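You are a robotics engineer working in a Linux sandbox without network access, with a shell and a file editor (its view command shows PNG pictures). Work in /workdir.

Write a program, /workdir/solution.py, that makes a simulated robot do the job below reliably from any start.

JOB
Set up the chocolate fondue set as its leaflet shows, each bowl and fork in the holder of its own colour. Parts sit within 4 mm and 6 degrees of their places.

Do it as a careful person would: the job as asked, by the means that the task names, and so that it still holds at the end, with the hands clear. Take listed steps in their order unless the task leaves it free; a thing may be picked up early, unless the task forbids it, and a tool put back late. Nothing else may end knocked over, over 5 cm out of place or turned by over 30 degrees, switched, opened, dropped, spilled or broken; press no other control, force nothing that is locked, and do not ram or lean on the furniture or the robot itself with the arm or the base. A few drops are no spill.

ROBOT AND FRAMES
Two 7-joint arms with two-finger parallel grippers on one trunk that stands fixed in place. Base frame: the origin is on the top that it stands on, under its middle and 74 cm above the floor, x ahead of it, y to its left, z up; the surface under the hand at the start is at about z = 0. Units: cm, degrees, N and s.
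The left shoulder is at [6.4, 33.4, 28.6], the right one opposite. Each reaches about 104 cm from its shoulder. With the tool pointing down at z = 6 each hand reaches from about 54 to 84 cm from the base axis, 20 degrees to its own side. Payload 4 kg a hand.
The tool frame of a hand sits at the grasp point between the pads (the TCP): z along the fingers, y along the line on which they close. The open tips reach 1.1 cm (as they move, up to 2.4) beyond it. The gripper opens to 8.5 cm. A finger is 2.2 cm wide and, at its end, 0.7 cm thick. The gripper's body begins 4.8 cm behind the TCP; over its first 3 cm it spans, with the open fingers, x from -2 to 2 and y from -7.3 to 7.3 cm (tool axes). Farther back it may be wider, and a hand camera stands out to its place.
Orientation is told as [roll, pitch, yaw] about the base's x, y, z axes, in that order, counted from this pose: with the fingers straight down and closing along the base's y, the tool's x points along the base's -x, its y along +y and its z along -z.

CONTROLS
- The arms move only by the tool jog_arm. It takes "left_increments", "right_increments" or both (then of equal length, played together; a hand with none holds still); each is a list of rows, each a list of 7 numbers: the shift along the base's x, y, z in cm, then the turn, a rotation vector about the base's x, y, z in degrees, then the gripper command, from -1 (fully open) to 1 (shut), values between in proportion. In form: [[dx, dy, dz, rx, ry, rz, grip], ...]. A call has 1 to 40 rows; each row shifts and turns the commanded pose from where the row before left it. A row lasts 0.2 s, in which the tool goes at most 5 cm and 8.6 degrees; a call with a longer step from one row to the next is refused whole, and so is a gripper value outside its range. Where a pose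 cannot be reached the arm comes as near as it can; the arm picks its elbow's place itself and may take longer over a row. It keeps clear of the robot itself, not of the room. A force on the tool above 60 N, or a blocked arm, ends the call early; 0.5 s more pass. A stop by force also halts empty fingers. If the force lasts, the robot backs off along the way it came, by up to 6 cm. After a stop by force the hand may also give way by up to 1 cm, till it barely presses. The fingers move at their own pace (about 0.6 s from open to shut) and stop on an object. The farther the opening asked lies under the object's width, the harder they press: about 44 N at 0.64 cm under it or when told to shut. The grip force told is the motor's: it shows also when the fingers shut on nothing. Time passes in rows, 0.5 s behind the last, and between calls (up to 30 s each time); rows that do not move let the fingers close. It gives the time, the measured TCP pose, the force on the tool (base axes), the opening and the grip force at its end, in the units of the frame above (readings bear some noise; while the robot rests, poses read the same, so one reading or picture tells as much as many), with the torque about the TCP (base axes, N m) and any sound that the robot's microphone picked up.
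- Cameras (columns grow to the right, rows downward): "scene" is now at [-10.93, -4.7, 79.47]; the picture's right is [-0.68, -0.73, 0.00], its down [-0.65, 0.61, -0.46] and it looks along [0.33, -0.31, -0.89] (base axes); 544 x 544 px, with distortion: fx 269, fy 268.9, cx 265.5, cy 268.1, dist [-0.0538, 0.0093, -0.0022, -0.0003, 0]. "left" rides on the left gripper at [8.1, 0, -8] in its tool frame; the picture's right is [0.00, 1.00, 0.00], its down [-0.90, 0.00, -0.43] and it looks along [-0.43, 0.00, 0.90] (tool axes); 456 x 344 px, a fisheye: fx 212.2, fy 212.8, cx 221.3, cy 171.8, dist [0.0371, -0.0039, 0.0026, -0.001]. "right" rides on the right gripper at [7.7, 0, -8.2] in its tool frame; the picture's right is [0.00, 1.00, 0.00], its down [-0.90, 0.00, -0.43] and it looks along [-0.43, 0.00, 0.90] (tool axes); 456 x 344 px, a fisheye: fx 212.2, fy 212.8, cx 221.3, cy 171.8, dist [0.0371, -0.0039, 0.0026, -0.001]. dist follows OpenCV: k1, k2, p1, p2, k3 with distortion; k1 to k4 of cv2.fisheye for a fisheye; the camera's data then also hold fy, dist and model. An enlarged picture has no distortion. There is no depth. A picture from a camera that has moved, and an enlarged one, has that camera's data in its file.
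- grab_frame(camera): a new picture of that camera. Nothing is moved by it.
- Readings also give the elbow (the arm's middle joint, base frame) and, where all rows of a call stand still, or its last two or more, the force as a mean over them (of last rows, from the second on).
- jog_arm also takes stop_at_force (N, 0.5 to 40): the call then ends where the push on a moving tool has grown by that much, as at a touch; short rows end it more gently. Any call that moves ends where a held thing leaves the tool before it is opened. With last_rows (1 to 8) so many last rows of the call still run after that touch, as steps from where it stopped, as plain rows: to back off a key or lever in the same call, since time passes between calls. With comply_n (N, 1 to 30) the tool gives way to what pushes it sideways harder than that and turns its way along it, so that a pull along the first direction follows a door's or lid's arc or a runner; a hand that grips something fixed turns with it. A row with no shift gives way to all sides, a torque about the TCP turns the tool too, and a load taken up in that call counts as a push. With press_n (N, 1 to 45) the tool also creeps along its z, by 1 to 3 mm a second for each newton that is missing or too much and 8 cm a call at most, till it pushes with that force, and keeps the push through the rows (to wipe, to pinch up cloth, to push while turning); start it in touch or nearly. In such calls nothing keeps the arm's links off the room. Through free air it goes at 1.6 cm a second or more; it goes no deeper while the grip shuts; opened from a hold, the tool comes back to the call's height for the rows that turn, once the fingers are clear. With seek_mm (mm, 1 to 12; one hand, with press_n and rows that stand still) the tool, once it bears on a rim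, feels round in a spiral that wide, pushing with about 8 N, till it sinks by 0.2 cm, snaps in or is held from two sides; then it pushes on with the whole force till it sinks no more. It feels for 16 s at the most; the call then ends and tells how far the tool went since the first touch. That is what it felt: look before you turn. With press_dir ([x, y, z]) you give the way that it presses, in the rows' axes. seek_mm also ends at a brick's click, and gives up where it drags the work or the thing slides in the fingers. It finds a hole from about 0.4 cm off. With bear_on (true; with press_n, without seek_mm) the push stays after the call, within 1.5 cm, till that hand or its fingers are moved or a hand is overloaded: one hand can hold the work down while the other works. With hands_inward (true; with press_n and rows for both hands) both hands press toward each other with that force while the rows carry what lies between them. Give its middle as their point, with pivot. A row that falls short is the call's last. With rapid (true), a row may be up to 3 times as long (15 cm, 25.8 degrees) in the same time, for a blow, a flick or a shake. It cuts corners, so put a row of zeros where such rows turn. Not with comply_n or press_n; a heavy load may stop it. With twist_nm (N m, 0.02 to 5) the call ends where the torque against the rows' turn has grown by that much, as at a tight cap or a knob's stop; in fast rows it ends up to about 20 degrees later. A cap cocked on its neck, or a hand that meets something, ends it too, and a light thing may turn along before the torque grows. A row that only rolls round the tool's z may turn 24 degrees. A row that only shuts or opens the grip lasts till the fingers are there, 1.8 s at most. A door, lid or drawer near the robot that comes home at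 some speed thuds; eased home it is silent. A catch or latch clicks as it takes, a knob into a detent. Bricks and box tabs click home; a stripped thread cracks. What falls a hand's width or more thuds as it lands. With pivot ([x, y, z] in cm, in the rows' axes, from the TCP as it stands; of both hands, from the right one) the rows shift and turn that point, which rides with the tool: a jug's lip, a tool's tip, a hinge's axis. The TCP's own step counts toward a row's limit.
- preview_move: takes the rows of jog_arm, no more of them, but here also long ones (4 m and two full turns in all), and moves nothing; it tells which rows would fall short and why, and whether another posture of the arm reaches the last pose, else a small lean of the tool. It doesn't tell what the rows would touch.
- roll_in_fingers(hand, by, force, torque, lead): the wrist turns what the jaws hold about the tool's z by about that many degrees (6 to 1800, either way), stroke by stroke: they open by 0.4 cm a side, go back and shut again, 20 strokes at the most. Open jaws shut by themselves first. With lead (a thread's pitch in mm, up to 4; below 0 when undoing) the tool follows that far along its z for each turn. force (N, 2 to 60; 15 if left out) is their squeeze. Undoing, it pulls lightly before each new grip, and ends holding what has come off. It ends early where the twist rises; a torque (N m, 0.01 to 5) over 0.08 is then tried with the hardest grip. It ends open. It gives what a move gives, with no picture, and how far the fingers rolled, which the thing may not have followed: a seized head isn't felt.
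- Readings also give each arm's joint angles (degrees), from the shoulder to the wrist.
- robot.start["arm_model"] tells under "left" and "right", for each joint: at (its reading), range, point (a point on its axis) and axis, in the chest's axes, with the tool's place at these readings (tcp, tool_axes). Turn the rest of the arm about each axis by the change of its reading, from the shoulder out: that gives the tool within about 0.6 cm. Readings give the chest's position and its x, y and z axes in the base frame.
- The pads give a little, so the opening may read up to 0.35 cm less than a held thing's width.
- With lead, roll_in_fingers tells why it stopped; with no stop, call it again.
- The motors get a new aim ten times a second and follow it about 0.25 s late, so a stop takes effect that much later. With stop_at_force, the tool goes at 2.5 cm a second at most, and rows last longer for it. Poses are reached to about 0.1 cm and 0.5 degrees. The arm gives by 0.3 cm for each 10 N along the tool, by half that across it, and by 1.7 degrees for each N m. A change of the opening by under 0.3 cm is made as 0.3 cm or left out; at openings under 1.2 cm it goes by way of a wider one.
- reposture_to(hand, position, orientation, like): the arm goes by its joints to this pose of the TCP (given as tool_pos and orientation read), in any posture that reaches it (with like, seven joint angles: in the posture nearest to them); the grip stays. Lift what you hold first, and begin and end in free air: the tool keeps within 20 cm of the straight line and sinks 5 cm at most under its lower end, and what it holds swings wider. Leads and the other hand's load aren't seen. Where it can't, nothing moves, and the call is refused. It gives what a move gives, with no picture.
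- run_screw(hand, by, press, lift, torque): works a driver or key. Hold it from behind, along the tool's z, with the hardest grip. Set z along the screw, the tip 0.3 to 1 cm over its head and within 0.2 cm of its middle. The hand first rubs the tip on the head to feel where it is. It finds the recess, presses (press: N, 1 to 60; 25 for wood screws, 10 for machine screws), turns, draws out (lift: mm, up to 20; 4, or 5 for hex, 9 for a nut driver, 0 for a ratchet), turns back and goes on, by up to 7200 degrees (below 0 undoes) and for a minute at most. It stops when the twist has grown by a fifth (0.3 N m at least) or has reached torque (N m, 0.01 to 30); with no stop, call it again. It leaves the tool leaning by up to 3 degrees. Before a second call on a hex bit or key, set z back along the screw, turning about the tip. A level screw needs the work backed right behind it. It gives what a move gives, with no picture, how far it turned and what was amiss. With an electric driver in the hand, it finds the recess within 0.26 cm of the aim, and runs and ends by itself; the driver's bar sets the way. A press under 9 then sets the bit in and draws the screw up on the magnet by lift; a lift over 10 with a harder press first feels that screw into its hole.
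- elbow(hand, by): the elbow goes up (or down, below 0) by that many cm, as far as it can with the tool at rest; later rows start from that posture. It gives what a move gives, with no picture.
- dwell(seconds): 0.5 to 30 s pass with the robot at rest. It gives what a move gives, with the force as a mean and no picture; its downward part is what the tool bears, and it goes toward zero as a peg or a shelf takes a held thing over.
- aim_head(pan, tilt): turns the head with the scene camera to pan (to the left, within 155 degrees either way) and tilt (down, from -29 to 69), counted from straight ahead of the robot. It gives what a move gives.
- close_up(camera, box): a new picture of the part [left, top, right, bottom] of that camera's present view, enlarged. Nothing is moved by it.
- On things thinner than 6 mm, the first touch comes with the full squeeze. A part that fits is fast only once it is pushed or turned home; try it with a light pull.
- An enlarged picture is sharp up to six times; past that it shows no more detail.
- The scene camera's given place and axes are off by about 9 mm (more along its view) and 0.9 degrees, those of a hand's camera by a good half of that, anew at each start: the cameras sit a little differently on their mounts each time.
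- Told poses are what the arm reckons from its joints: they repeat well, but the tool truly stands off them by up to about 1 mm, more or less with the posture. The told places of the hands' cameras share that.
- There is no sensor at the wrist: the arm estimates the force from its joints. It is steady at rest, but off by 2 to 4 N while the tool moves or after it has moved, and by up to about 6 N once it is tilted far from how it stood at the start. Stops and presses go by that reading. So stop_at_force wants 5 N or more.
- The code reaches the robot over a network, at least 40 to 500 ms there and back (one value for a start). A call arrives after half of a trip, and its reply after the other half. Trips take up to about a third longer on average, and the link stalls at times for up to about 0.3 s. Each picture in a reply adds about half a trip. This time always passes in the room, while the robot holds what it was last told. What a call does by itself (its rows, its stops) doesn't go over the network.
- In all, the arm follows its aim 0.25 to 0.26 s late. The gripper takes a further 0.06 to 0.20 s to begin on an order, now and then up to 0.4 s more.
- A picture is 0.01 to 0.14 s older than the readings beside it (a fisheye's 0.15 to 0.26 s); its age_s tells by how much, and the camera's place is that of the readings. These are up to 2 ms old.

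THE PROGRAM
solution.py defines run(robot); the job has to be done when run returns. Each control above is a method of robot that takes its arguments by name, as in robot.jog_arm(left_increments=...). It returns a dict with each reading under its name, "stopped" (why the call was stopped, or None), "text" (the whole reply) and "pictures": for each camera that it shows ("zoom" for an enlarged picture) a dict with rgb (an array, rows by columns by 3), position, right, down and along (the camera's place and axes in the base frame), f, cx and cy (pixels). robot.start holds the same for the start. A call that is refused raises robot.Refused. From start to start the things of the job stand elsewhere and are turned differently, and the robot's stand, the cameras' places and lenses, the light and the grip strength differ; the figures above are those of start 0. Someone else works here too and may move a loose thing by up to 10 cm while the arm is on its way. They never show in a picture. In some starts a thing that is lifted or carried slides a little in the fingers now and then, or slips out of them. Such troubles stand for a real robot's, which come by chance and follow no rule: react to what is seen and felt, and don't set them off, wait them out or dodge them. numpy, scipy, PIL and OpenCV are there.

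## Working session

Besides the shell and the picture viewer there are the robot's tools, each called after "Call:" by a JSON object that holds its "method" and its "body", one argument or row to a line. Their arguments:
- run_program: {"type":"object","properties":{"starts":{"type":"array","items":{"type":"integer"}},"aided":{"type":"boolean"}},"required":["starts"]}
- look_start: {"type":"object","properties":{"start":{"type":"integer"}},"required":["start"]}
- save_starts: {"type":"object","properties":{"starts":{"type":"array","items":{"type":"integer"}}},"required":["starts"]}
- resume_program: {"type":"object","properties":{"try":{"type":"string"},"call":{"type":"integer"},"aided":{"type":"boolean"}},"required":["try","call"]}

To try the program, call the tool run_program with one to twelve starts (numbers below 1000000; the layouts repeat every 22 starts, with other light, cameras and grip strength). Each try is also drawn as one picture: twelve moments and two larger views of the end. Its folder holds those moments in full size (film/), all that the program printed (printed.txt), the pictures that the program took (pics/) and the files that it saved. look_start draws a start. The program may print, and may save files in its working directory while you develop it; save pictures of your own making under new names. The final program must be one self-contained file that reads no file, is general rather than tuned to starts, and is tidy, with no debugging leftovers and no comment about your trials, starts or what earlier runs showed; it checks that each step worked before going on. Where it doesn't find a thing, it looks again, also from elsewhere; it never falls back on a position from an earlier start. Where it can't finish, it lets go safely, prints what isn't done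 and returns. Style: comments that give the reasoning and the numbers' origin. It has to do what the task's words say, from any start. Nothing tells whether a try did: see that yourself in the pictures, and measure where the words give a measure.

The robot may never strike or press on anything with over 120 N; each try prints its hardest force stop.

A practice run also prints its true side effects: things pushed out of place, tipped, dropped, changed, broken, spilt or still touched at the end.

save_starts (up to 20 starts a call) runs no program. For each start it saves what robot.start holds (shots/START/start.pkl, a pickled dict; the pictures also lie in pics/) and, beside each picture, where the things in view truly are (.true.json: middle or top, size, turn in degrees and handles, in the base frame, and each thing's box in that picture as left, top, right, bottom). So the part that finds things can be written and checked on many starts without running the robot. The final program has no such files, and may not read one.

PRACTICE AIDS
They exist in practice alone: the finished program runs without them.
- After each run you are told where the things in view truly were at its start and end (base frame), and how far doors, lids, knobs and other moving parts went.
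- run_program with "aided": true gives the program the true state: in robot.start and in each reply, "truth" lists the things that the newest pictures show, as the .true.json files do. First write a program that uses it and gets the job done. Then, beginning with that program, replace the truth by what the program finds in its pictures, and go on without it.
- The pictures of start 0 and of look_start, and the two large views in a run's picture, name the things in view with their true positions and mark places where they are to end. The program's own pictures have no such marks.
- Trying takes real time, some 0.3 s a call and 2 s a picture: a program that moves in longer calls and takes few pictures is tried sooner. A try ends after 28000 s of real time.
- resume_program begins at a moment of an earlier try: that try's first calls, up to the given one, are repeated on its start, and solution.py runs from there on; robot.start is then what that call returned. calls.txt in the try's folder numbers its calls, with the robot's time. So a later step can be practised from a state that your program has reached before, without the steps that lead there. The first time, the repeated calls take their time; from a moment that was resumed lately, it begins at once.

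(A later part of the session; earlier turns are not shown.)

```bash
cd /workdir && cat src/d_hand.py src/e_arm.py src/f_parts.py
```

```text
# ------------------------------------------------------------------------------- the arm and its hand

FULL_OPENING = 8.5
FINGERS_DOWN = np.diag([-1.0, 1.0, -1.0])
UPPER_ARM, FOREARM, HAND_LENGTH = 42.1, 31.4, 31.0    # from the arm model: joint to joint to TCP


def fingertip(opening):
    """How far the tips reach past the TCP: they swing on links of 5.75 cm, from 1.1 to 2.45."""
    return np.sqrt(5.75 ** 2 - (opening / 2 - 0.55) ** 2) - 3.3


def finger_solids(opening):
    """Pad, backing and links of both fingers, in the tool's frame."""
    h, tip = opening / 2, fingertip(opening)
    knuckle_y, knuckle_z = (np.interp(opening, (0, 2.1, 5.5, 8.5), v)
                            for v in ((5.0, 5.5, 6.0, 6.1), (-5.7, -6.3, -7.3, -8.2)))
    solids = []
    for s in (1, -1):
        solids += [block((-1.1, 1.1), (s * h, s * (h + 0.7)), (tip - 3.75, tip)),
                   block((-0.9, 0.9), (s * (h + 0.7), s * (h + 1.35)), (tip - 4.3, tip - 0.6)),
                   bar((0, s * (h + 1.0), tip - 4.1), (0, s * (h + 2.8), tip - 5.1), 1.4, 0.7),
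                   bar((0, s * (h + 2.4), tip - 4.9), (0, s * knuckle_y, knuckle_z), 1.4, 0.7),
                   bar((0, s * knuckle_y, knuckle_z), (0, s * 3.1, -8.4), 1.4, 0.7),
                   bar((0, s * (h + 0.7), tip - 4.4), (0, s * 1.3, -7.5), 1.95, 0.6)]
    return solids


HAND_BODY = [block((-2, 2), (-2.5, 2.5), (-8, -4.8)), block((-2, 2), (-4, 4), (-9.5, -7)),
             drum(3.9, -17, -8.5), drum(4.7, -HAND_LENGTH - 4, -17),
             block((-5.1, -2.8), (-1.6, 1.6), (-11.5, -7.9)),
             block((3.7, 9.7), (-1.5, 1.5), (-12, -7.7)),      # the camera on its stalk
             block((3.5, 7.8), (-4.5, 4.5), (-16.3, -13))]
FOREARM_POINTS = drum(4.7, 0, FOREARM).skin(4.0)


@lru_cache(maxsize=None)
def hand_points(opening):
    return np.vstack([s.skin(1.1) for s in finger_solids(opening)] + [s.skin(2.0) for s in HAND_BODY])


def fixed_solids(shoulder):
    """The arm's own column and shoulder, and the mast of the scene camera."""
    x, y, z = shoulder
    return [drum(4.7, 0, z - 8, x, y), drum(6.0, z - 8, z + 6, x, y),
            drum(5.2, 0, 6), block((-5, 7.5), (-4, 4), (3, 12)), bar((3, 0, 8), (-9, 0, 78), 4.0)]


def camera_pose(picture):
    u, _, v = np.linalg.svd(np.array([picture['right'], picture['down'], picture['along']], float).T)
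    return Pose(picture['position'], u @ v)


def tool_pose(readings, hand='right'):
    R = Rotation.from_euler('xyz', readings[hand + '_orientation'], degrees=True).as_matrix()
    return Pose(readings[hand + '_tool_pos'], R @ FINGERS_DOWN)


def level(tool):
    """Upright axes with y along the tool's closing line."""
    return turn(z=heading(tool.R[:, 1]) - 90)


def leaning(yaw, tilt):
    """The tool's turn: tilt leans the fingers about their closing line, the way the camera looks."""
    return turn(z=yaw) @ turn(y=-tilt) @ FINGERS_DOWN


class Setback(Exception):
    """A step did not work out; the part is looked for and the step is tried again."""


class Arm:
    """The right arm with its gripper and camera. It reaches the whole set alone."""

    def __init__(self, robot):
        start = robot.start
        self.robot, self.readings, self.lens = robot, start, start['pictures']['right']
        self.aim, self.opening = tool_pose(start), FULL_OPENING
        joints = np.array(start['arm_model']['right']['point'])
        self.shoulder = np.r_[joints[0, :2], joints[1, 2]] + start['chest position']
        self.fixed = fixed_solids(self.shoulder)
        self.told_mounts = [self.aim.inverse() @ camera_pose(self.lens)]
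        self.seat, self.white = Pose(), None    # the camera's offset from its told place; the table's colour

    # ---- reach

    def posture(self, tool):
        """Elbow and wrist with the elbow up, and the wrist's distance, bend and roll."""
        wrist = tool.p - HAND_LENGTH * tool.axis
        out = wrist - self.shoulder
        far = np.linalg.norm(out)
        along = (UPPER_ARM ** 2 - FOREARM ** 2 + far ** 2) / (2 * far)
        rise = np.sqrt(max(UPPER_ARM ** 2 - along ** 2, 0))
        elbow = self.shoulder + along * unit(out) + rise * unit(UP - out * out[2] / far ** 2)
        hinge = np.cross(tool.axis, wrist - elbow) @ tool.R
        roll = np.degrees(np.arctan2(-hinge[0], hinge[1]))
        return elbow, wrist, far, angle_between(wrist - elbow, tool.axis), roll

    def strain(self, tool):
        """0 for an easy pose, 1 or more at the limits.

        The elbow folds to a wrist distance of 24.3 cm and stretches to 73; the wrist bends by 117
        degrees, is singular when straight, and rolls by 175, of which the elbow's swivel takes 30.
        The elbow would meet the wall behind the table at x = -17, and it may swivel 6 cm that way.
        """
        elbow, wrist, far, bend, roll = self.posture(tool)
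        return max((29 - far) / 3.5, (far - 65) / 6, (22 - bend) / 12, (bend - 100) / 10, (abs(roll) - 110) / 35,
                   (20 - np.linalg.norm((wrist - self.shoulder)[:2])) / 6, (-5 - elbow[0]) / 4, 0)

    def body(self, tool, opening, load=np.zeros((0, 3))):
        """Points on the hand, on its load and round the forearm."""
        elbow, wrist = self.posture(tool)[:2]
        forearm = Pose(wrist, swing(UP, elbow - wrist)) @ FOREARM_POINTS
        return np.vstack([tool @ hand_points(opening), tool @ load, forearm])

    def polar(self, tool):
        """A pose as (radius, azimuth, height, yaw) round the arm's column, and its lean.

        The yaw counts from the camera being outside, where the last joint is in mid range.
        """
        out = tool.p - self.shoulder
        facing = heading(tool.R[:, 1]) - 90
        place = np.array([np.hypot(*out[:2]), heading(out), tool.p[2], wrap(facing - heading(out) - 180)])
        return place, turn(z=-facing) @ tool.R

    def from_polar(self, place, lean):
        radius, azimuth, height, yaw = place
        return Pose(turn(z=azimuth) @ (radius, 0, height) + self.shoulder * (1, 1, 0),
                    turn(z=azimuth + yaw + 180) @ lean)

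    def arch(self, end, height, bulge, upright):
        """A way that rises to a height, swings round the column that much farther out, and sinks."""
        (a, lean_a), (b, lean_b) = self.polar(self.aim), self.polar(end)
        roll = self.readings['right_joint angles'][6]
        a[3] = roll + wrap(a[3] - roll)
        tops = [(np.array([v[0] + bulge, v[1], max(height, v[2]), v[3]]), FINGERS_DOWN if upright else lean)
                for v, lean in ((a, lean_a), (b, lean_b))]
        corners = [(a, lean_a), *tops, (b, lean_b)]
        path = [self.aim]
        for (u, lean_u), (v, lean_v) in zip(corners, corners[1:]):
            lean = turn_vector(lean_v @ lean_u.T)
            dr, da, dz, dyaw = v - u
            length = np.linalg.norm([dr, np.radians(da) * max(u[0], v[0]), dz])
            count = int(np.ceil(max(length / 2.5, abs(da + dyaw) / 8, np.linalg.norm(lean) / 5) - 1e-6))
            path += [self.from_polar(u + s * (v - u), turn(*s * lean) @ lean_u)
                     for s in np.arange(1, count + 1) / max(count, 1)]
        return path

    def route(self, end, solids, opening, load=np.zeros((0, 3))):
        """The lowest and shortest arch to a pose that keeps 2 cm from everything, or what it can."""
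        def room(path):
            return gaps(np.vstack([self.body(tool, opening, load) for tool in path]), solids, 2.0)

        allowed = max(1, self.strain(self.aim), self.strain(end)) + 0.05
        # Loose things may have been moved meanwhile, so the empty hand passes over the tallest, the
        # pot. A load is carried low and 7 cm inside the table's edge, where a fall does least harm.
        floor = max(min(self.aim.p[2], end.p[2]), 0 if len(load) else 10)
        farthest = max(40, self.aim.p[0] + 1, end.p[0] + 1) if len(load) else np.inf
        arches = grid(np.arange(0, 45 - floor, 2.0), np.arange(-12, 25, 4.0), (0, 10))
        arches = arches[np.argsort(np.abs(arches) @ (2, 1, 1), kind='stable')]
        at_ends = room([self.aim, end])
        for margin in (2.0, 1.0, 0.5):
            for rise, bulge, upright in arches:
                path = self.arch(end, floor + rise, bulge, upright)
                if (all(tool.p[0] <= farthest and self.strain(tool) <= allowed for tool in path)
                        and (room(path) >= np.minimum(margin, at_ends) - 0.3).all()):
                    return path
        raise Setback('there is no free way')

    # ---- moving

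    def jog(self, rows, **options):
        """Run rows of shift and turn; False if they ended early."""
        grip = 1 - 2 * self.opening / FULL_OPENING
        for first in range(0, len(rows), 40):
            self.readings = self.robot.jog_arm(
                right_increments=[[*map(float, row), grip] for row in rows[first:first + 40]], **options)
            if self.readings['stopped'] or 'out of reach' in self.readings['text']:
                self.aim = self.tool
                return False
        return True

    @property
    def tool(self):
        return tool_pose(self.readings)

    def follow(self, path, pace=3.5, **options):
        """Run along poses at up to pace cm a row, easing in and out; False if it ended early."""
        path = [self.aim, *path]
        efforts = [max(np.linalg.norm(b.p - a.p) / pace, np.linalg.norm(turn_vector(b.R @ a.R.T)) / (2 * pace))
                   for a, b in zip(path, path[1:])]
        marks = np.cumsum([0, *efforts]) + 1e-9 * np.arange(len(path))
        ease = max(1.0, pace)    # rows to full speed, which makes 25 cm/s2
        speeds = np.ones(1)
        while speeds.sum() < marks[-1]:
            steps = np.arange(1, len(speeds) + 2)
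            speeds = np.minimum(1, np.minimum(steps, steps[::-1]) / ease)
        rows, last = [], self.aim
        for at in np.interp(np.cumsum(speeds) / speeds.sum() * marks[-1], marks, np.arange(len(path))):
            i = min(int(at), len(path) - 2)
            pose = between(path[i], path[i + 1], at - i)
            rows.append(np.r_[pose.p - last.p, turn_vector(pose.R @ last.R.T)])
            last = pose
        self.aim = path[-1]
        return self.jog(rows, **options)

    def move(self, *path, pace=2.0):
        if not self.follow(path, pace):
            raise Setback(self.readings['stopped'] or 'the arm fell short')

    def traverse(self, path, pace):
        """Follow a route in legs, raising the elbow after each, since it sags sideways in a swing.

        The legs are short beside the column, where a sagging elbow would meet the wall.
        """
        swung = abs(self.polar(path[-1])[0][1] - self.polar(path[0])[0][1])
        most = 70 if path[-1].p[0] > self.shoulder[0] else 15
        for leg in np.array_split(path, min(len(path), 1 + swung // most)):
            self.move(*leg, pace=pace)
            for _ in range(5):    # 0.8 cm under its top, the elbow has swivelled by 15 to 20 degrees
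                if self.posture(self.aim)[0][2] - self.readings['right_elbow'][2] > 0.8:
                    self.readings = self.robot.elbow(hand='right', by=20)

    @property
    def is_wound(self):
        """While the upper arm is upright, its two turning joints can creep round against each other."""
        return abs(self.readings['right_joint angles'][2]) > 90

    def unwind(self):
        """Turn both back. With the upper arm about upright, this hardly moves the hand."""
        _, azimuth, _, yaw = self.polar(self.aim)[0]
        self.readings = self.robot.reposture_to(
            hand='right', position=self.readings['right_tool_pos'], orientation=self.readings['right_orientation'],
            like=[float(azimuth), 7, 0, 82, 0, 92, float(yaw)])
        self.aim = self.tool

    def touch(self, *path, pace):
        """Go along poses till something is touched; False if it was.

        The force reading errs by up to 4 N either way in motion, so 7 N is the lightest touch that tells.
        """
        return self.follow(path, pace, stop_at_force=7)

    def feel(self, *path, pace):
        """Like touch, downward, but a stop counts only if it comes again, which a false alarm does not."""
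        stop = np.inf
        while not self.touch(*path, pace=pace):
            last, stop = stop, self.tool.p[2]
            if last - stop < 0.4 or stop - path[-1].p[2] < 0.5:
                return False
            path = [pose for pose in path if pose.p[2] < stop]
        return True

    def wipe(self, shift):
        """Draw the fingertips along while they press down with 8 N, and lift them off."""
        self.follow([self.aim.shifted(shift)], 0.4, press_n=8, press_dir=[0, 0, -1])
        self.set_opening(self.opening + 0.6)
        self.move(self.aim.shifted(3 * UP))
        self.aim = self.tool    # pressing has shifted the commanded pose

    def set_opening(self, opening):
        self.opening = float(np.clip(opening, 0, FULL_OPENING))
        self.jog([np.zeros(6)])

    @property
    def width(self):
        return self.readings['right_grip_width']

    # ---- looking

    @property
    def told_mount(self):
        """The camera's told place on the tool; single readings scatter by 0.1 degrees."""
        mean = Rotation.from_matrix([mount.R for mount in self.told_mounts]).mean()
        return Pose(np.mean([mount.p for mount in self.told_mounts], 0), mean.as_matrix())

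    def box_round(self, points):
        """The square of the fisheye picture that holds the points."""
        local = (self.aim @ self.told_mount @ self.seat).inverse() @ points
        angle = np.arctan2(np.hypot(local[:, 0], local[:, 1]), local[:, 2])
        bent = angle * np.polyval([*self.lens['dist'][::-1], 1], angle ** 2)
        pixels = unit(local[:, :2]) * bent[:, None] * self.lens['f'] + (self.lens['cx'], self.lens['cy'])
        size = np.array(self.lens['rgb'].shape[1::-1])
        size[1] = min(size[1], 280)    # lower down there is only the hand
        low, high = np.clip(pixels.min(0), 0, size), np.clip(pixels.max(0), 0, size)
        half = np.clip((high - low).max() / 2, 40, 140)    # sharp to six times, undistorted to 90 degrees
        middle = np.clip((low + high) / 2, half, size - half)
        return [int(v) for v in (*middle - half, *middle + half)]

    def look(self, *regions):
        """A view of each set of points; None stands for the wide view past the fingers."""
        # The arm creeps on after a move, and a picture is 0.25 s older than its told pose.
        self.readings = self.robot.dwell(seconds=0.8)
        views = []
        for points in regions:
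            box = [int(self.lens['cx']) - 140, 0, int(self.lens['cx']) + 140, 250]
            reply = self.robot.close_up(camera='right', box=box if points is None else self.box_round(points))
            picture = reply['pictures']['zoom']
            told = camera_pose(picture)
            self.told_mounts.append(self.tool.inverse() @ told)
            tool = told @ self.told_mount.inverse()
            screens = [tool @ solid.grown(0.2) for solid in finger_solids(self.width)] + self.fixed
            views.append(View(picture, told @ self.seat, tool, screens, self.white))
        return views


def park_left_arm(robot):
    """Swing the left arm about its own column till it points straight ahead, out of the way."""
    start = robot.start
    axis = np.array(start['arm_model']['left']['point'][0]) + start['chest position']
    out = (np.array(start['left_tool_pos']) - axis) * (1, 1, 0)
    count = int(abs(heading(out)) / 3.5) + 1    # 3.5 degrees keep a row under 5 cm at full reach
    step = -heading(out) / count
    places = [turn(z=i * step) @ out for i in range(count + 1)]
    robot.jog_arm(left_increments=[[*map(float, b - a), 0, 0, float(step), -1] for a, b in zip(places, places[1:])])


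# ------------------------------------------------------------------------------- parts and their grips

# A way to hold a part: outer and inner radius of the wall between the fingers (inner 0: across the
# whole part), the heights of the fingertips and of the wall's top, and the most the hand may lean.
Hold = namedtuple('Hold', 'outer inner low top tilt')
# tool: its pose in the part's frame; kind: the same for grips that differ only by the part's symmetry;
# opening: that of the fingers as they come in; way: the direction in which the hand leaves.
Grip = namedtuple('Grip', 'tool width opening cost kind way', defaults=(UP,))


def pinch(hold, tilt, side=0):
    """The tool's pose for a hold on an upright part, closing along y, and the width that it holds."""
    # The piece of a leaning pad that is below the top reaches this far each way from the pad's
    # lowest corner; the part is centred on it. A pad is 2.2 cm wide.
    lean, bite, sign = np.radians(abs(tilt)), hold.top - hold.low, np.sign(tilt) or 1
    ahead, behind = min(2.2 * np.cos(lean), bite / (np.tan(lean) + 1e-9)), bite * np.tan(lean)
    width = 2 * hold.outer
    if hold.inner:    # the flat inner pad spans a chord of the wall
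        width = hold.outer - np.sqrt(hold.inner ** 2 - (ahead + behind) ** 2 / 4)
    corner = np.array([sign * (behind - ahead) / 2, side * (hold.outer - width / 2), hold.low])
    R = leaning(0, tilt)
    return Pose(corner - R @ (1.1 * sign, 0, fingertip(width)), R), round(width, 1)


def is_lying(pose):
    return angle_between(pose.axis, UP) > 40


class Thing:
    def __init__(self, name, shape):
        self.name, self.shape, self.pose = name, shape, None

    @property
    def solids(self):
        return [self.pose @ solid for solid in self.shape.solids] if self.pose else []

    @property
    def middle(self):
        return self.solids[0].pose.p

    def bounds(self, margin=0.0):
        return np.vstack([solid.grown(margin).skin(10) for solid in self.solids])


class Part(Thing):
    """seat: its place on the board; depth: how far it sinks in there; on: the part that carries it."""

    def __init__(self, name, shape, holds, seat, depth, on=None, slot=None):
        super().__init__(name, shape)
        self.holds, self.seat, self.depth, self.on = holds, Pose(seat), depth, on
        self.home = self.slot = slot    # its pose in the rack; slot only while it stands there
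        self.rest = None    # its measured pose on the board, once it is seated
        self.play = IN_RACK if slot else ON_TABLE
        self.radius = shape.solids[0].half[0]
        self.is_rod, self.can_lie = self.radius < 1, 2 * self.radius < FULL_OPENING
        self.skin = np.vstack([solid.skin(1.0) for solid in shape.solids])

    @property
    def is_untouched(self):
        return self.play in (IN_RACK, ON_TABLE)

    def standing_grips(self):
        for rank, hold in enumerate(self.holds):
            for tilt, side in grid(span(hold.tilt, 5), (1, -1) if hold.inner else (0,)):
                tool, width = pinch(hold, tilt, side)
                for azimuth in range(0, 360, 10):
                    turned = spun(azimuth) @ tool
                    if self.shape is not POT or abs(heading(turned.p)) > 50:    # clear of the handle
                        kind = rank, tilt, side, azimuth % (self.shape.symmetry or 10)
                        yield Grip(turned, width, width + 1.8, rank + (tilt / 25) ** 2, kind)

    def lying_grips(self, pose, rods, shares, bites):
        """Grips across the rods of a fallen part, at shares of their half length, the tips passing the axis by a bite.

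        A hand that leans by 45 degrees can stand the part up in one turn. Beside something tall
        it also tips sideways.
        """
        for rod, *kind in product(rods, shares, bites, range(0, 360, 30), span(54, 9), (0, 12, -12)):
            share, bite, yaw, tilt, roll = kind
            height = rod.pose.p[2] + share * rod.half[2]
            tool, width = pinch(Hold(rod.half[0], 0, -bite, max(0, -bite), tilt), tilt)
            frame = Pose(pose @ (height * UP), turn(z=heading(pose.axis) + yaw) @ turn(x=roll))
            tool = pose.inverse() @ frame @ tool
            if abs(tool.R[2, 1]) < 0.1:
                cost = (tilt / 25) ** 2 + (angle_between(tool.axis, -UP) / 25) ** 2 + abs(roll) / 4 - bite
                yield Grip(tool, width, width + 1.1, cost - height / 10 + 4 * (abs(share) > 1), (width, *kind))

    def grips(self, pose):
        """The ways to take the part at a pose, the plainest first."""
        grips = []
        if not is_lying(pose):
            # The fingers close about level, and a rod's lower end points the camera's way to be seen.
            grips = [grip for grip in self.standing_grips() if abs(pose.R[2] @ grip.tool.R[:, 1]) < 0.17
                     and not (self.is_rod and grip.tool.R[2, 0] > 0.01)]
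        elif self.is_rod:    # flat on the table, it leaves 0.6 cm under its axis
            grips = self.lying_grips(pose, self.shape.rods, (-1.15, -0.7, 0, 0.7, 1.15), (0.9, 0.4))
        elif self.can_lie:
            grips = self.lying_grips(pose, self.shape.rods, (-0.7, 0, 0.7), (0.9, 0))
        return sorted(grips, key=lambda grip: grip.cost)

    def straddles(self, pose):
        """Ways to set the fingertips on a lying rod, 0.85 cm apart so that it cannot roll from under them."""
        grips = self.lying_grips(pose, self.shape.rods[:1], (-0.8, 0, 0.8), (-0.42,))
        return [grip._replace(opening=0.85) for grip in grips]


def leaflet_steps():
    """The parts in the leaflet's order. The fingertips stay 0.25 cm or more above each holder's rim."""
    cup = Part('burner cup', CUP, [Hold(2.4, 0, 0.75, 2.1, 45)], (0, 0, BOARD_TOP), 0.5)
    light = Part('tea light', TEA_LIGHT, [Hold(1.9, 0, 0.8, 1.55, 40)], (0, 0, BOARD_TOP + 1.4), 0.7)
    legs = [Part(f'leg {i + 1}', LEG, [Hold(0.6, 0, 4.5, 7.5, 45)], (*LEG_SOCKETS[i], BOARD_TOP), 1.8,
                 slot=RACK_LEGS[i]) for i in range(3)]
    ring = Part('pot ring', RING, [Hold(6.4, 3.5, 0.35, 1.8, 25)], (0, 0, 7.9), 1.2)
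    # Beside the column and the ring there is room only for a hand that holds the bowl by its wall.
    bowls = [Part(f'{colour} bowl', BOWLS[colour], [Hold(2.7, 0, 1.1, 3.2, 45), Hold(2.7, 2.4, 1.5, 3.2, 40)],
                  (*place, BOARD_TOP), 0.6) for colour, place in BOWL_HOLDERS.items()]
    pot = Part('pot', POT, [Hold(5.2, 4.8, 4.0, 6.6, 30)], (0, 0, 9.1), 0.6, ring)
    lid = Part('lid', LID, [Hold(1.2, 0, 2.2, 3.6, 30)], (0, 0, 15.1), 0.6, pot)
    forks = [Part(f'{colour} fork', FORKS[colour], [Hold(0.6, 0, 12.2, 15.5, 45)], (*place, BOARD_TOP), 6.0,
                  slot=RACK_FORKS[colour]) for colour, place in FORK_TUBES.items()]
    return [cup, light, *legs, ring, *bowls, pot, lid, *forks]
```

```bash
cd /workdir && cat src/g_scene.py
```

```text
# ------------------------------------------------------------------------- knowing where things are

TABLE = block((-50, 100), (-150, 100), (-5, 0))
WORK_AREA = (-8, 50), (-92, 14)    # the right arm's share of the table, in x and y
# Azimuths, radius and height of the hand on two arcs round its column, from which it sees all that.
ARCS = ((-65, -32, 0, 32, 65), 36, 40), ((50, 17, -17, -50, -80), 42, 30)


class Scene:
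    """The things of the set, and the moves and looks that find and measure them."""

    def __init__(self, robot):
        self.arm, self.parts = Arm(robot), leaflet_steps()
        self.board, self.leaflet = Thing('board', BOARD), Thing('leaflet', LEAFLET)
        self.rack = Thing('rack', rack_shape())
        self.things = [self.board, self.leaflet, self.rack, *self.parts]
        # Room that unknown things may fill: at first the whole table, as high as the forks stand.
        self.unknown = block((-5, 50), (-95, 20), (0, 17))
        self.inner_table, self.favoured_yaw = None, 0
        self.load = self.grip = self.held = None    # the part in the hand, how it was taken, how it sits now

    def solids(self, *but):
        return [solid for thing in self.things if thing not in but for solid in thing.solids]

    def obstacles(self, *but):
        return [TABLE, self.unknown, *self.arm.fixed, *self.solids(self.load, *but)]

    # ---- moving about

    def awkwardness(self, tools, opening, solids):
        """What speaks against the hand being at these poses: strain and tight gaps. inf rules out."""
        strain = max(self.arm.strain(tool) for tool in tools)
        if strain >= 1 or any(abs(self.arm.polar(tool)[0][3]) > 155 for tool in tools):
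            return np.inf
        room = gaps(np.vstack([self.arm.body(tool, opening) for tool in tools]), solids, 2.0)
        # The table is known exactly, so coming near it costs nothing.
        return np.inf if room.min() < 0.1 else 3 * strain ** 2 + ((2.0 - room[1:]) ** 4).sum() / 4

    def travel(self, end):
        arm = self.arm
        if self.load:
            return arm.traverse(arm.route(end, self.obstacles(), self.grip.width, self.held @ self.load.skin), 2.0)
        if arm.is_wound:
            _, radius, height = ARCS[0]
            aloft = arm.from_polar((radius, np.clip(arm.polar(arm.aim)[0][1], -45, 45), height, 0), FINGERS_DOWN)
            with suppress(Setback):    # a wound arm may fall short of it
                arm.traverse(arm.route(aloft, self.obstacles(), arm.opening), 3.5)
            if arm.aim.p[2] > height - 10:
                arm.unwind()
        arm.traverse(arm.route(end, self.obstacles(), arm.opening), 3.5)

    def view_from(self, tool, region):
        """A list with the view from a pose, empty if the hand cannot get there."""
        with suppress(Setback):
            self.travel(tool)
            return self.arm.look(region)
        return []

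    def views_of(self, target, distance, yaws, region=None):
        """Look at a point from that far, as near as may be to each of the yaws (see Arm.polar)."""
        mount, solids, views = self.arm.told_mount, self.obstacles(), []
        ahead = mount @ (distance * unit(np.array([0, -0.15, 1])))    # above the fingers in the picture
        azimuth = heading(target - self.arm.shoulder)
        for yaw in yaws:
            best = np.inf, None
            for change, tilt in grid(span(180, 15), span(30, 10)):
                R = leaning(azimuth + 180 + yaw + change, tilt)
                tool = Pose(target - R @ ahead, R)
                eye = (tool @ mount).p
                # A thing in the line of sight or a like earlier view makes a place worth less.
                cost = abs(change) / 60 + abs(tilt) / 40 + sum(np.linalg.norm(eye - v.camera.p) < 8 for v in views)
                in_front = tool.p[0] > self.arm.shoulder[0]
                if cost < best[0] and in_front and all(solid.entry(eye, target) > 1 for solid in self.arm.fixed):
                    cost += 2 * any(solid.entry(eye, target) < 1 - 3 / distance for solid in solids)
                    best = cheapest(best, (cost + self.awkwardness([tool], FULL_OPENING, solids), tool))
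            if best[1]:
                views += self.view_from(best[1], region)
        return views

    def sweep(self, azimuths, radius, height):
        tools = [self.arm.from_polar((radius, azimuth, height, self.favoured_yaw / 2), FINGERS_DOWN) for azimuth in azimuths]
        return [view for tool in tools for view in self.view_from(tool, None)]

    # ---- finding

    def room_at(self, places, *but):
        """How far each place is from the nearest thing."""
        room = np.full(len(places), np.inf)
        for solid in self.solids(*but) + self.arm.fixed:
            room = np.minimum(room, solid.distance(places))
        return room

    def riders(self, thing):
        """The parts that stand in the rack or on the board, with their poses there."""
        poses = [(part, part.slot if thing is self.rack else part.rest) for part in self.parts]
        return [(part, pose) for part, pose in poses if pose and thing in (self.rack, self.board)]

    def set_pose(self, thing, pose):
        thing.pose = pose
        for part, local in self.riders(thing):
            part.pose = pose @ local

    def find_standing(self, thing, views, area=WORK_AREA):
        """Find a thing that stands on the table."""
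        riders = self.riders(thing)
        family = [thing] + [part for part, _ in riders]
        shape = rack_shape([(slot, part.shape) for part, slot in riders]) if thing is self.rack else thing.shape
        places = grid(*(np.arange(*ends, 0.4) for ends in area), [0])
        found = search(shape, places[self.room_at(places + 0.4 * UP, *family) > 1], views, self.solids(*family))
        # Parts reach a merit of 0.45 to 0.85 and look-alikes 0.25. The board and the rack, whose
        # many thin edges blur in wide views, reach 0.25 and have no look-alikes.
        if not found or found[0][0] < (0.33 if thing in self.parts else 0.13):
            return False
        self.set_pose(thing, found[0][1])
        return True

    def close_views(self, part):
        return self.views_of(part.middle, 23, (-60, 60), part.bounds(2.0))

    def lay_flat(self, part, views):
        """A rod that touches no other thing lies flat on the table, which is surer than pictures tell."""
        seen, body = part.pose, part.solids[0].pose
        if part.is_rod and is_lying(seen) and gaps(seen @ part.skin, self.solids(part), 1).min() > 0.4:
            flat = Pose((*body.p[:2], part.radius), swing(body.axis, body.axis * (1, 1, 0)) @ body.R)
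            part.pose, part.play = flat @ body.inverse() @ seen, LYING_FLAT
            if self.measure(part, views, part.play) < part.play.proof:
                part.pose, part.play = seen, FALLEN

    def shows_in_holder(self, part, pose, views):
        part.pose = pose
        return (bool(views) and self.measure(part, views, IN_SEAT) > 0.72 and np.linalg.norm(part.pose.p - pose.p) < 0.4
                and colour_match(part.shape, [part.pose], views, self.solids(part))[0] > 0.6)

    def find_fallen(self, part, views, area):
        """Find a part that may lie anyhow, on the table or on other things, and prove it from near by."""
        places, others, tried = grid(*(np.arange(*ends, 0.5) for ends in area), np.arange(0.6, 18, 0.8)), self.solids(part), []
        if self.leaflet.pose:    # its drawings show the parts too
            places = places[(self.leaflet.solids[0].distance(places) > 2.5) | (places[:, 2] < 3)]
        part.play = FALLEN
        # From afar the true pose has a merit of 0.13 to 0.6. From near by it has 0.08 to 0.4, and
        # a place without the part 0.04.
        for merit, part.pose in search_fallen(part.shape, places, views, others):
            if merit > 0.1 and len(tried) < 3 and all(np.linalg.norm(part.middle - place) > 4 for place in tried):
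                tried.append(part.middle)
                near = self.close_views(part)
                nearby = places[np.linalg.norm(places - part.middle, axis=1) < 4]
                found = search_fallen(part.shape, nearby, near, others) if near else []
                if found and found[0][0] > 0.06:
                    part.pose = found[0][1]
                    if self.measure(part, near, ROUGHLY_KNOWN) > FALLEN.proof:
                        self.lay_flat(part, near)
                        return True
        # It may have fallen right into a holder of its own colour, where that search overlooks it.
        for pose in [self.board.pose @ part.seat] + ([self.rack.pose @ part.home] if part.home else []):
            if self.shows_in_holder(part, pose, views) and self.shows_in_holder(part, pose, self.close_views(part)):
                return True
        part.pose = None
        return False

    def look_for(self, thing, find, near=None):
        """Look round the place where a thing last was, then over the whole table, till find succeeds."""
        views = []
        if near is not None:
            views = self.views_of(near * (1, 1, 0), 34, (-70, 0, 70))
            if find(thing, views, [np.clip((at - 20, at + 20), *ends) for at, ends in zip(near, WORK_AREA)]):
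                return
        for arc in ARCS[::-1]:
            views += self.sweep(*arc)
            if find(thing, views, WORK_AREA):
                return
        raise Setback(f'the {thing.name} was not found')

    def balance_white(self, views):
        """The table top is the greyest third of what lies at its height."""
        table = grid(np.arange(5, 45, 2.0), np.arange(-75, 0, 2.0), [0])
        colours = np.vstack([view.sample(view.rgb, view.project(table))[view.shows(table)] for view in views])
        greyness = colours.min(1) / (colours.max(1) + 0.1)
        self.arm.white = np.median(colours[greyness > np.percentile(greyness, 67)], 0)
        for view in views:
            view.white = self.arm.white

    def calibrate(self, views):
        """Fit the camera's true seat to the board, seen with the hand turned different ways."""
        views += self.views_of(self.board.pose @ (BOARD_TOP * UP), 36, (70, 0, -70), self.board.bounds(1.5))
        told = views[0].camera
        self.board.pose, share = fit(BOARD, self.board.pose, views, [], UPRIGHT,
                                     reaches=(14, 10, 7, 5, 3, 2), seat_spread=(0.7,) * 6)
        if share < 0.4:
            raise Setback('the pictures do not agree on the board')
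        self.arm.seat = self.arm.seat @ told.inverse() @ views[0].camera

    def survey(self):
        """Find the whole set before anything is touched."""
        views = self.sweep(*ARCS[0])
        if not views:
            raise Setback('the arm does not come over the table')
        self.balance_white(views)
        if not self.find_standing(self.board, views):
            self.look_for(self.board, self.find_standing)
        self.calibrate(views)
        # The leaflet stands behind the arm's column; it matters only as an obstacle.
        behind, steps = Pose((-2, -40, 0)), grid(span(6, 0.6), span(30, 0.6), [0], [0], [0], [0])
        (_, step), = edge_matches(LEAFLET, behind, steps, behind, views, [], 0.8)
        pose, share = fit(LEAFLET, behind.nudged(step, behind), views, [], UPRIGHT, reaches=(6, 4, 2.5))
        self.leaflet.pose = pose if share > 0.5 else None
        # Large things first, as they hide small ones; a tea light can pass for the cup, but not the reverse.
        for thing in [self.rack] + [part for part in self.parts[::-1] if not part.slot]:
            if not self.find_standing(thing, views):
                self.look_for(thing, self.find_standing)
        # Other people's things, up to 14 cm high, begin left of the set, and the table ends right of it.
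        ys = np.vstack([thing.bounds() for thing in (self.board, self.rack, *self.parts)])[:, 1]
        self.unknown = block((8, 50), (ys.max() + 2.5, 60), (0, 14))
        self.inner_table = block((5, 43), (ys.min() + 1, ys.max()), (-1, 20))

    # ---- measuring

    def measure(self, thing, views, play):
        """Set a thing's pose right from views; returns the share of its outline that was seen there."""
        if not thing.shape.symmetry:
            play = play._replace(search=play.search[:5] + (0,))
        pose, share = locate(thing.shape, thing.pose, views, self.solids(thing), play, Pose(thing.middle))
        if share > SEEN:
            self.set_pose(thing, pose)
        return share

    def measure_board(self, views):
        self.set_pose(self.board, Pose(self.board.pose.p * (1, 1, 0), turn(z=heading(self.board.pose.R[:, 0]))))
        return self.measure(self.board, views, ON_TABLE._replace(search=(0.6, 0.6, 0, 0, 0, 0)))

    def measure_load(self, views):
        """Measure the part in the fingers, where it may have slid or swung about the closing line."""
        part, tool = self.load, views[0].tool
        pads = Pose(tool @ (0, 0, fingertip(self.grip.width) - 1), level(tool))
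        pose, share = locate(part.shape, tool @ self.held, views, self.solids(part), IN_FINGERS, pads)
        if share > SEEN:
            self.held = tool.inverse() @ pose
        part.pose = tool @ self.held
        return share
```

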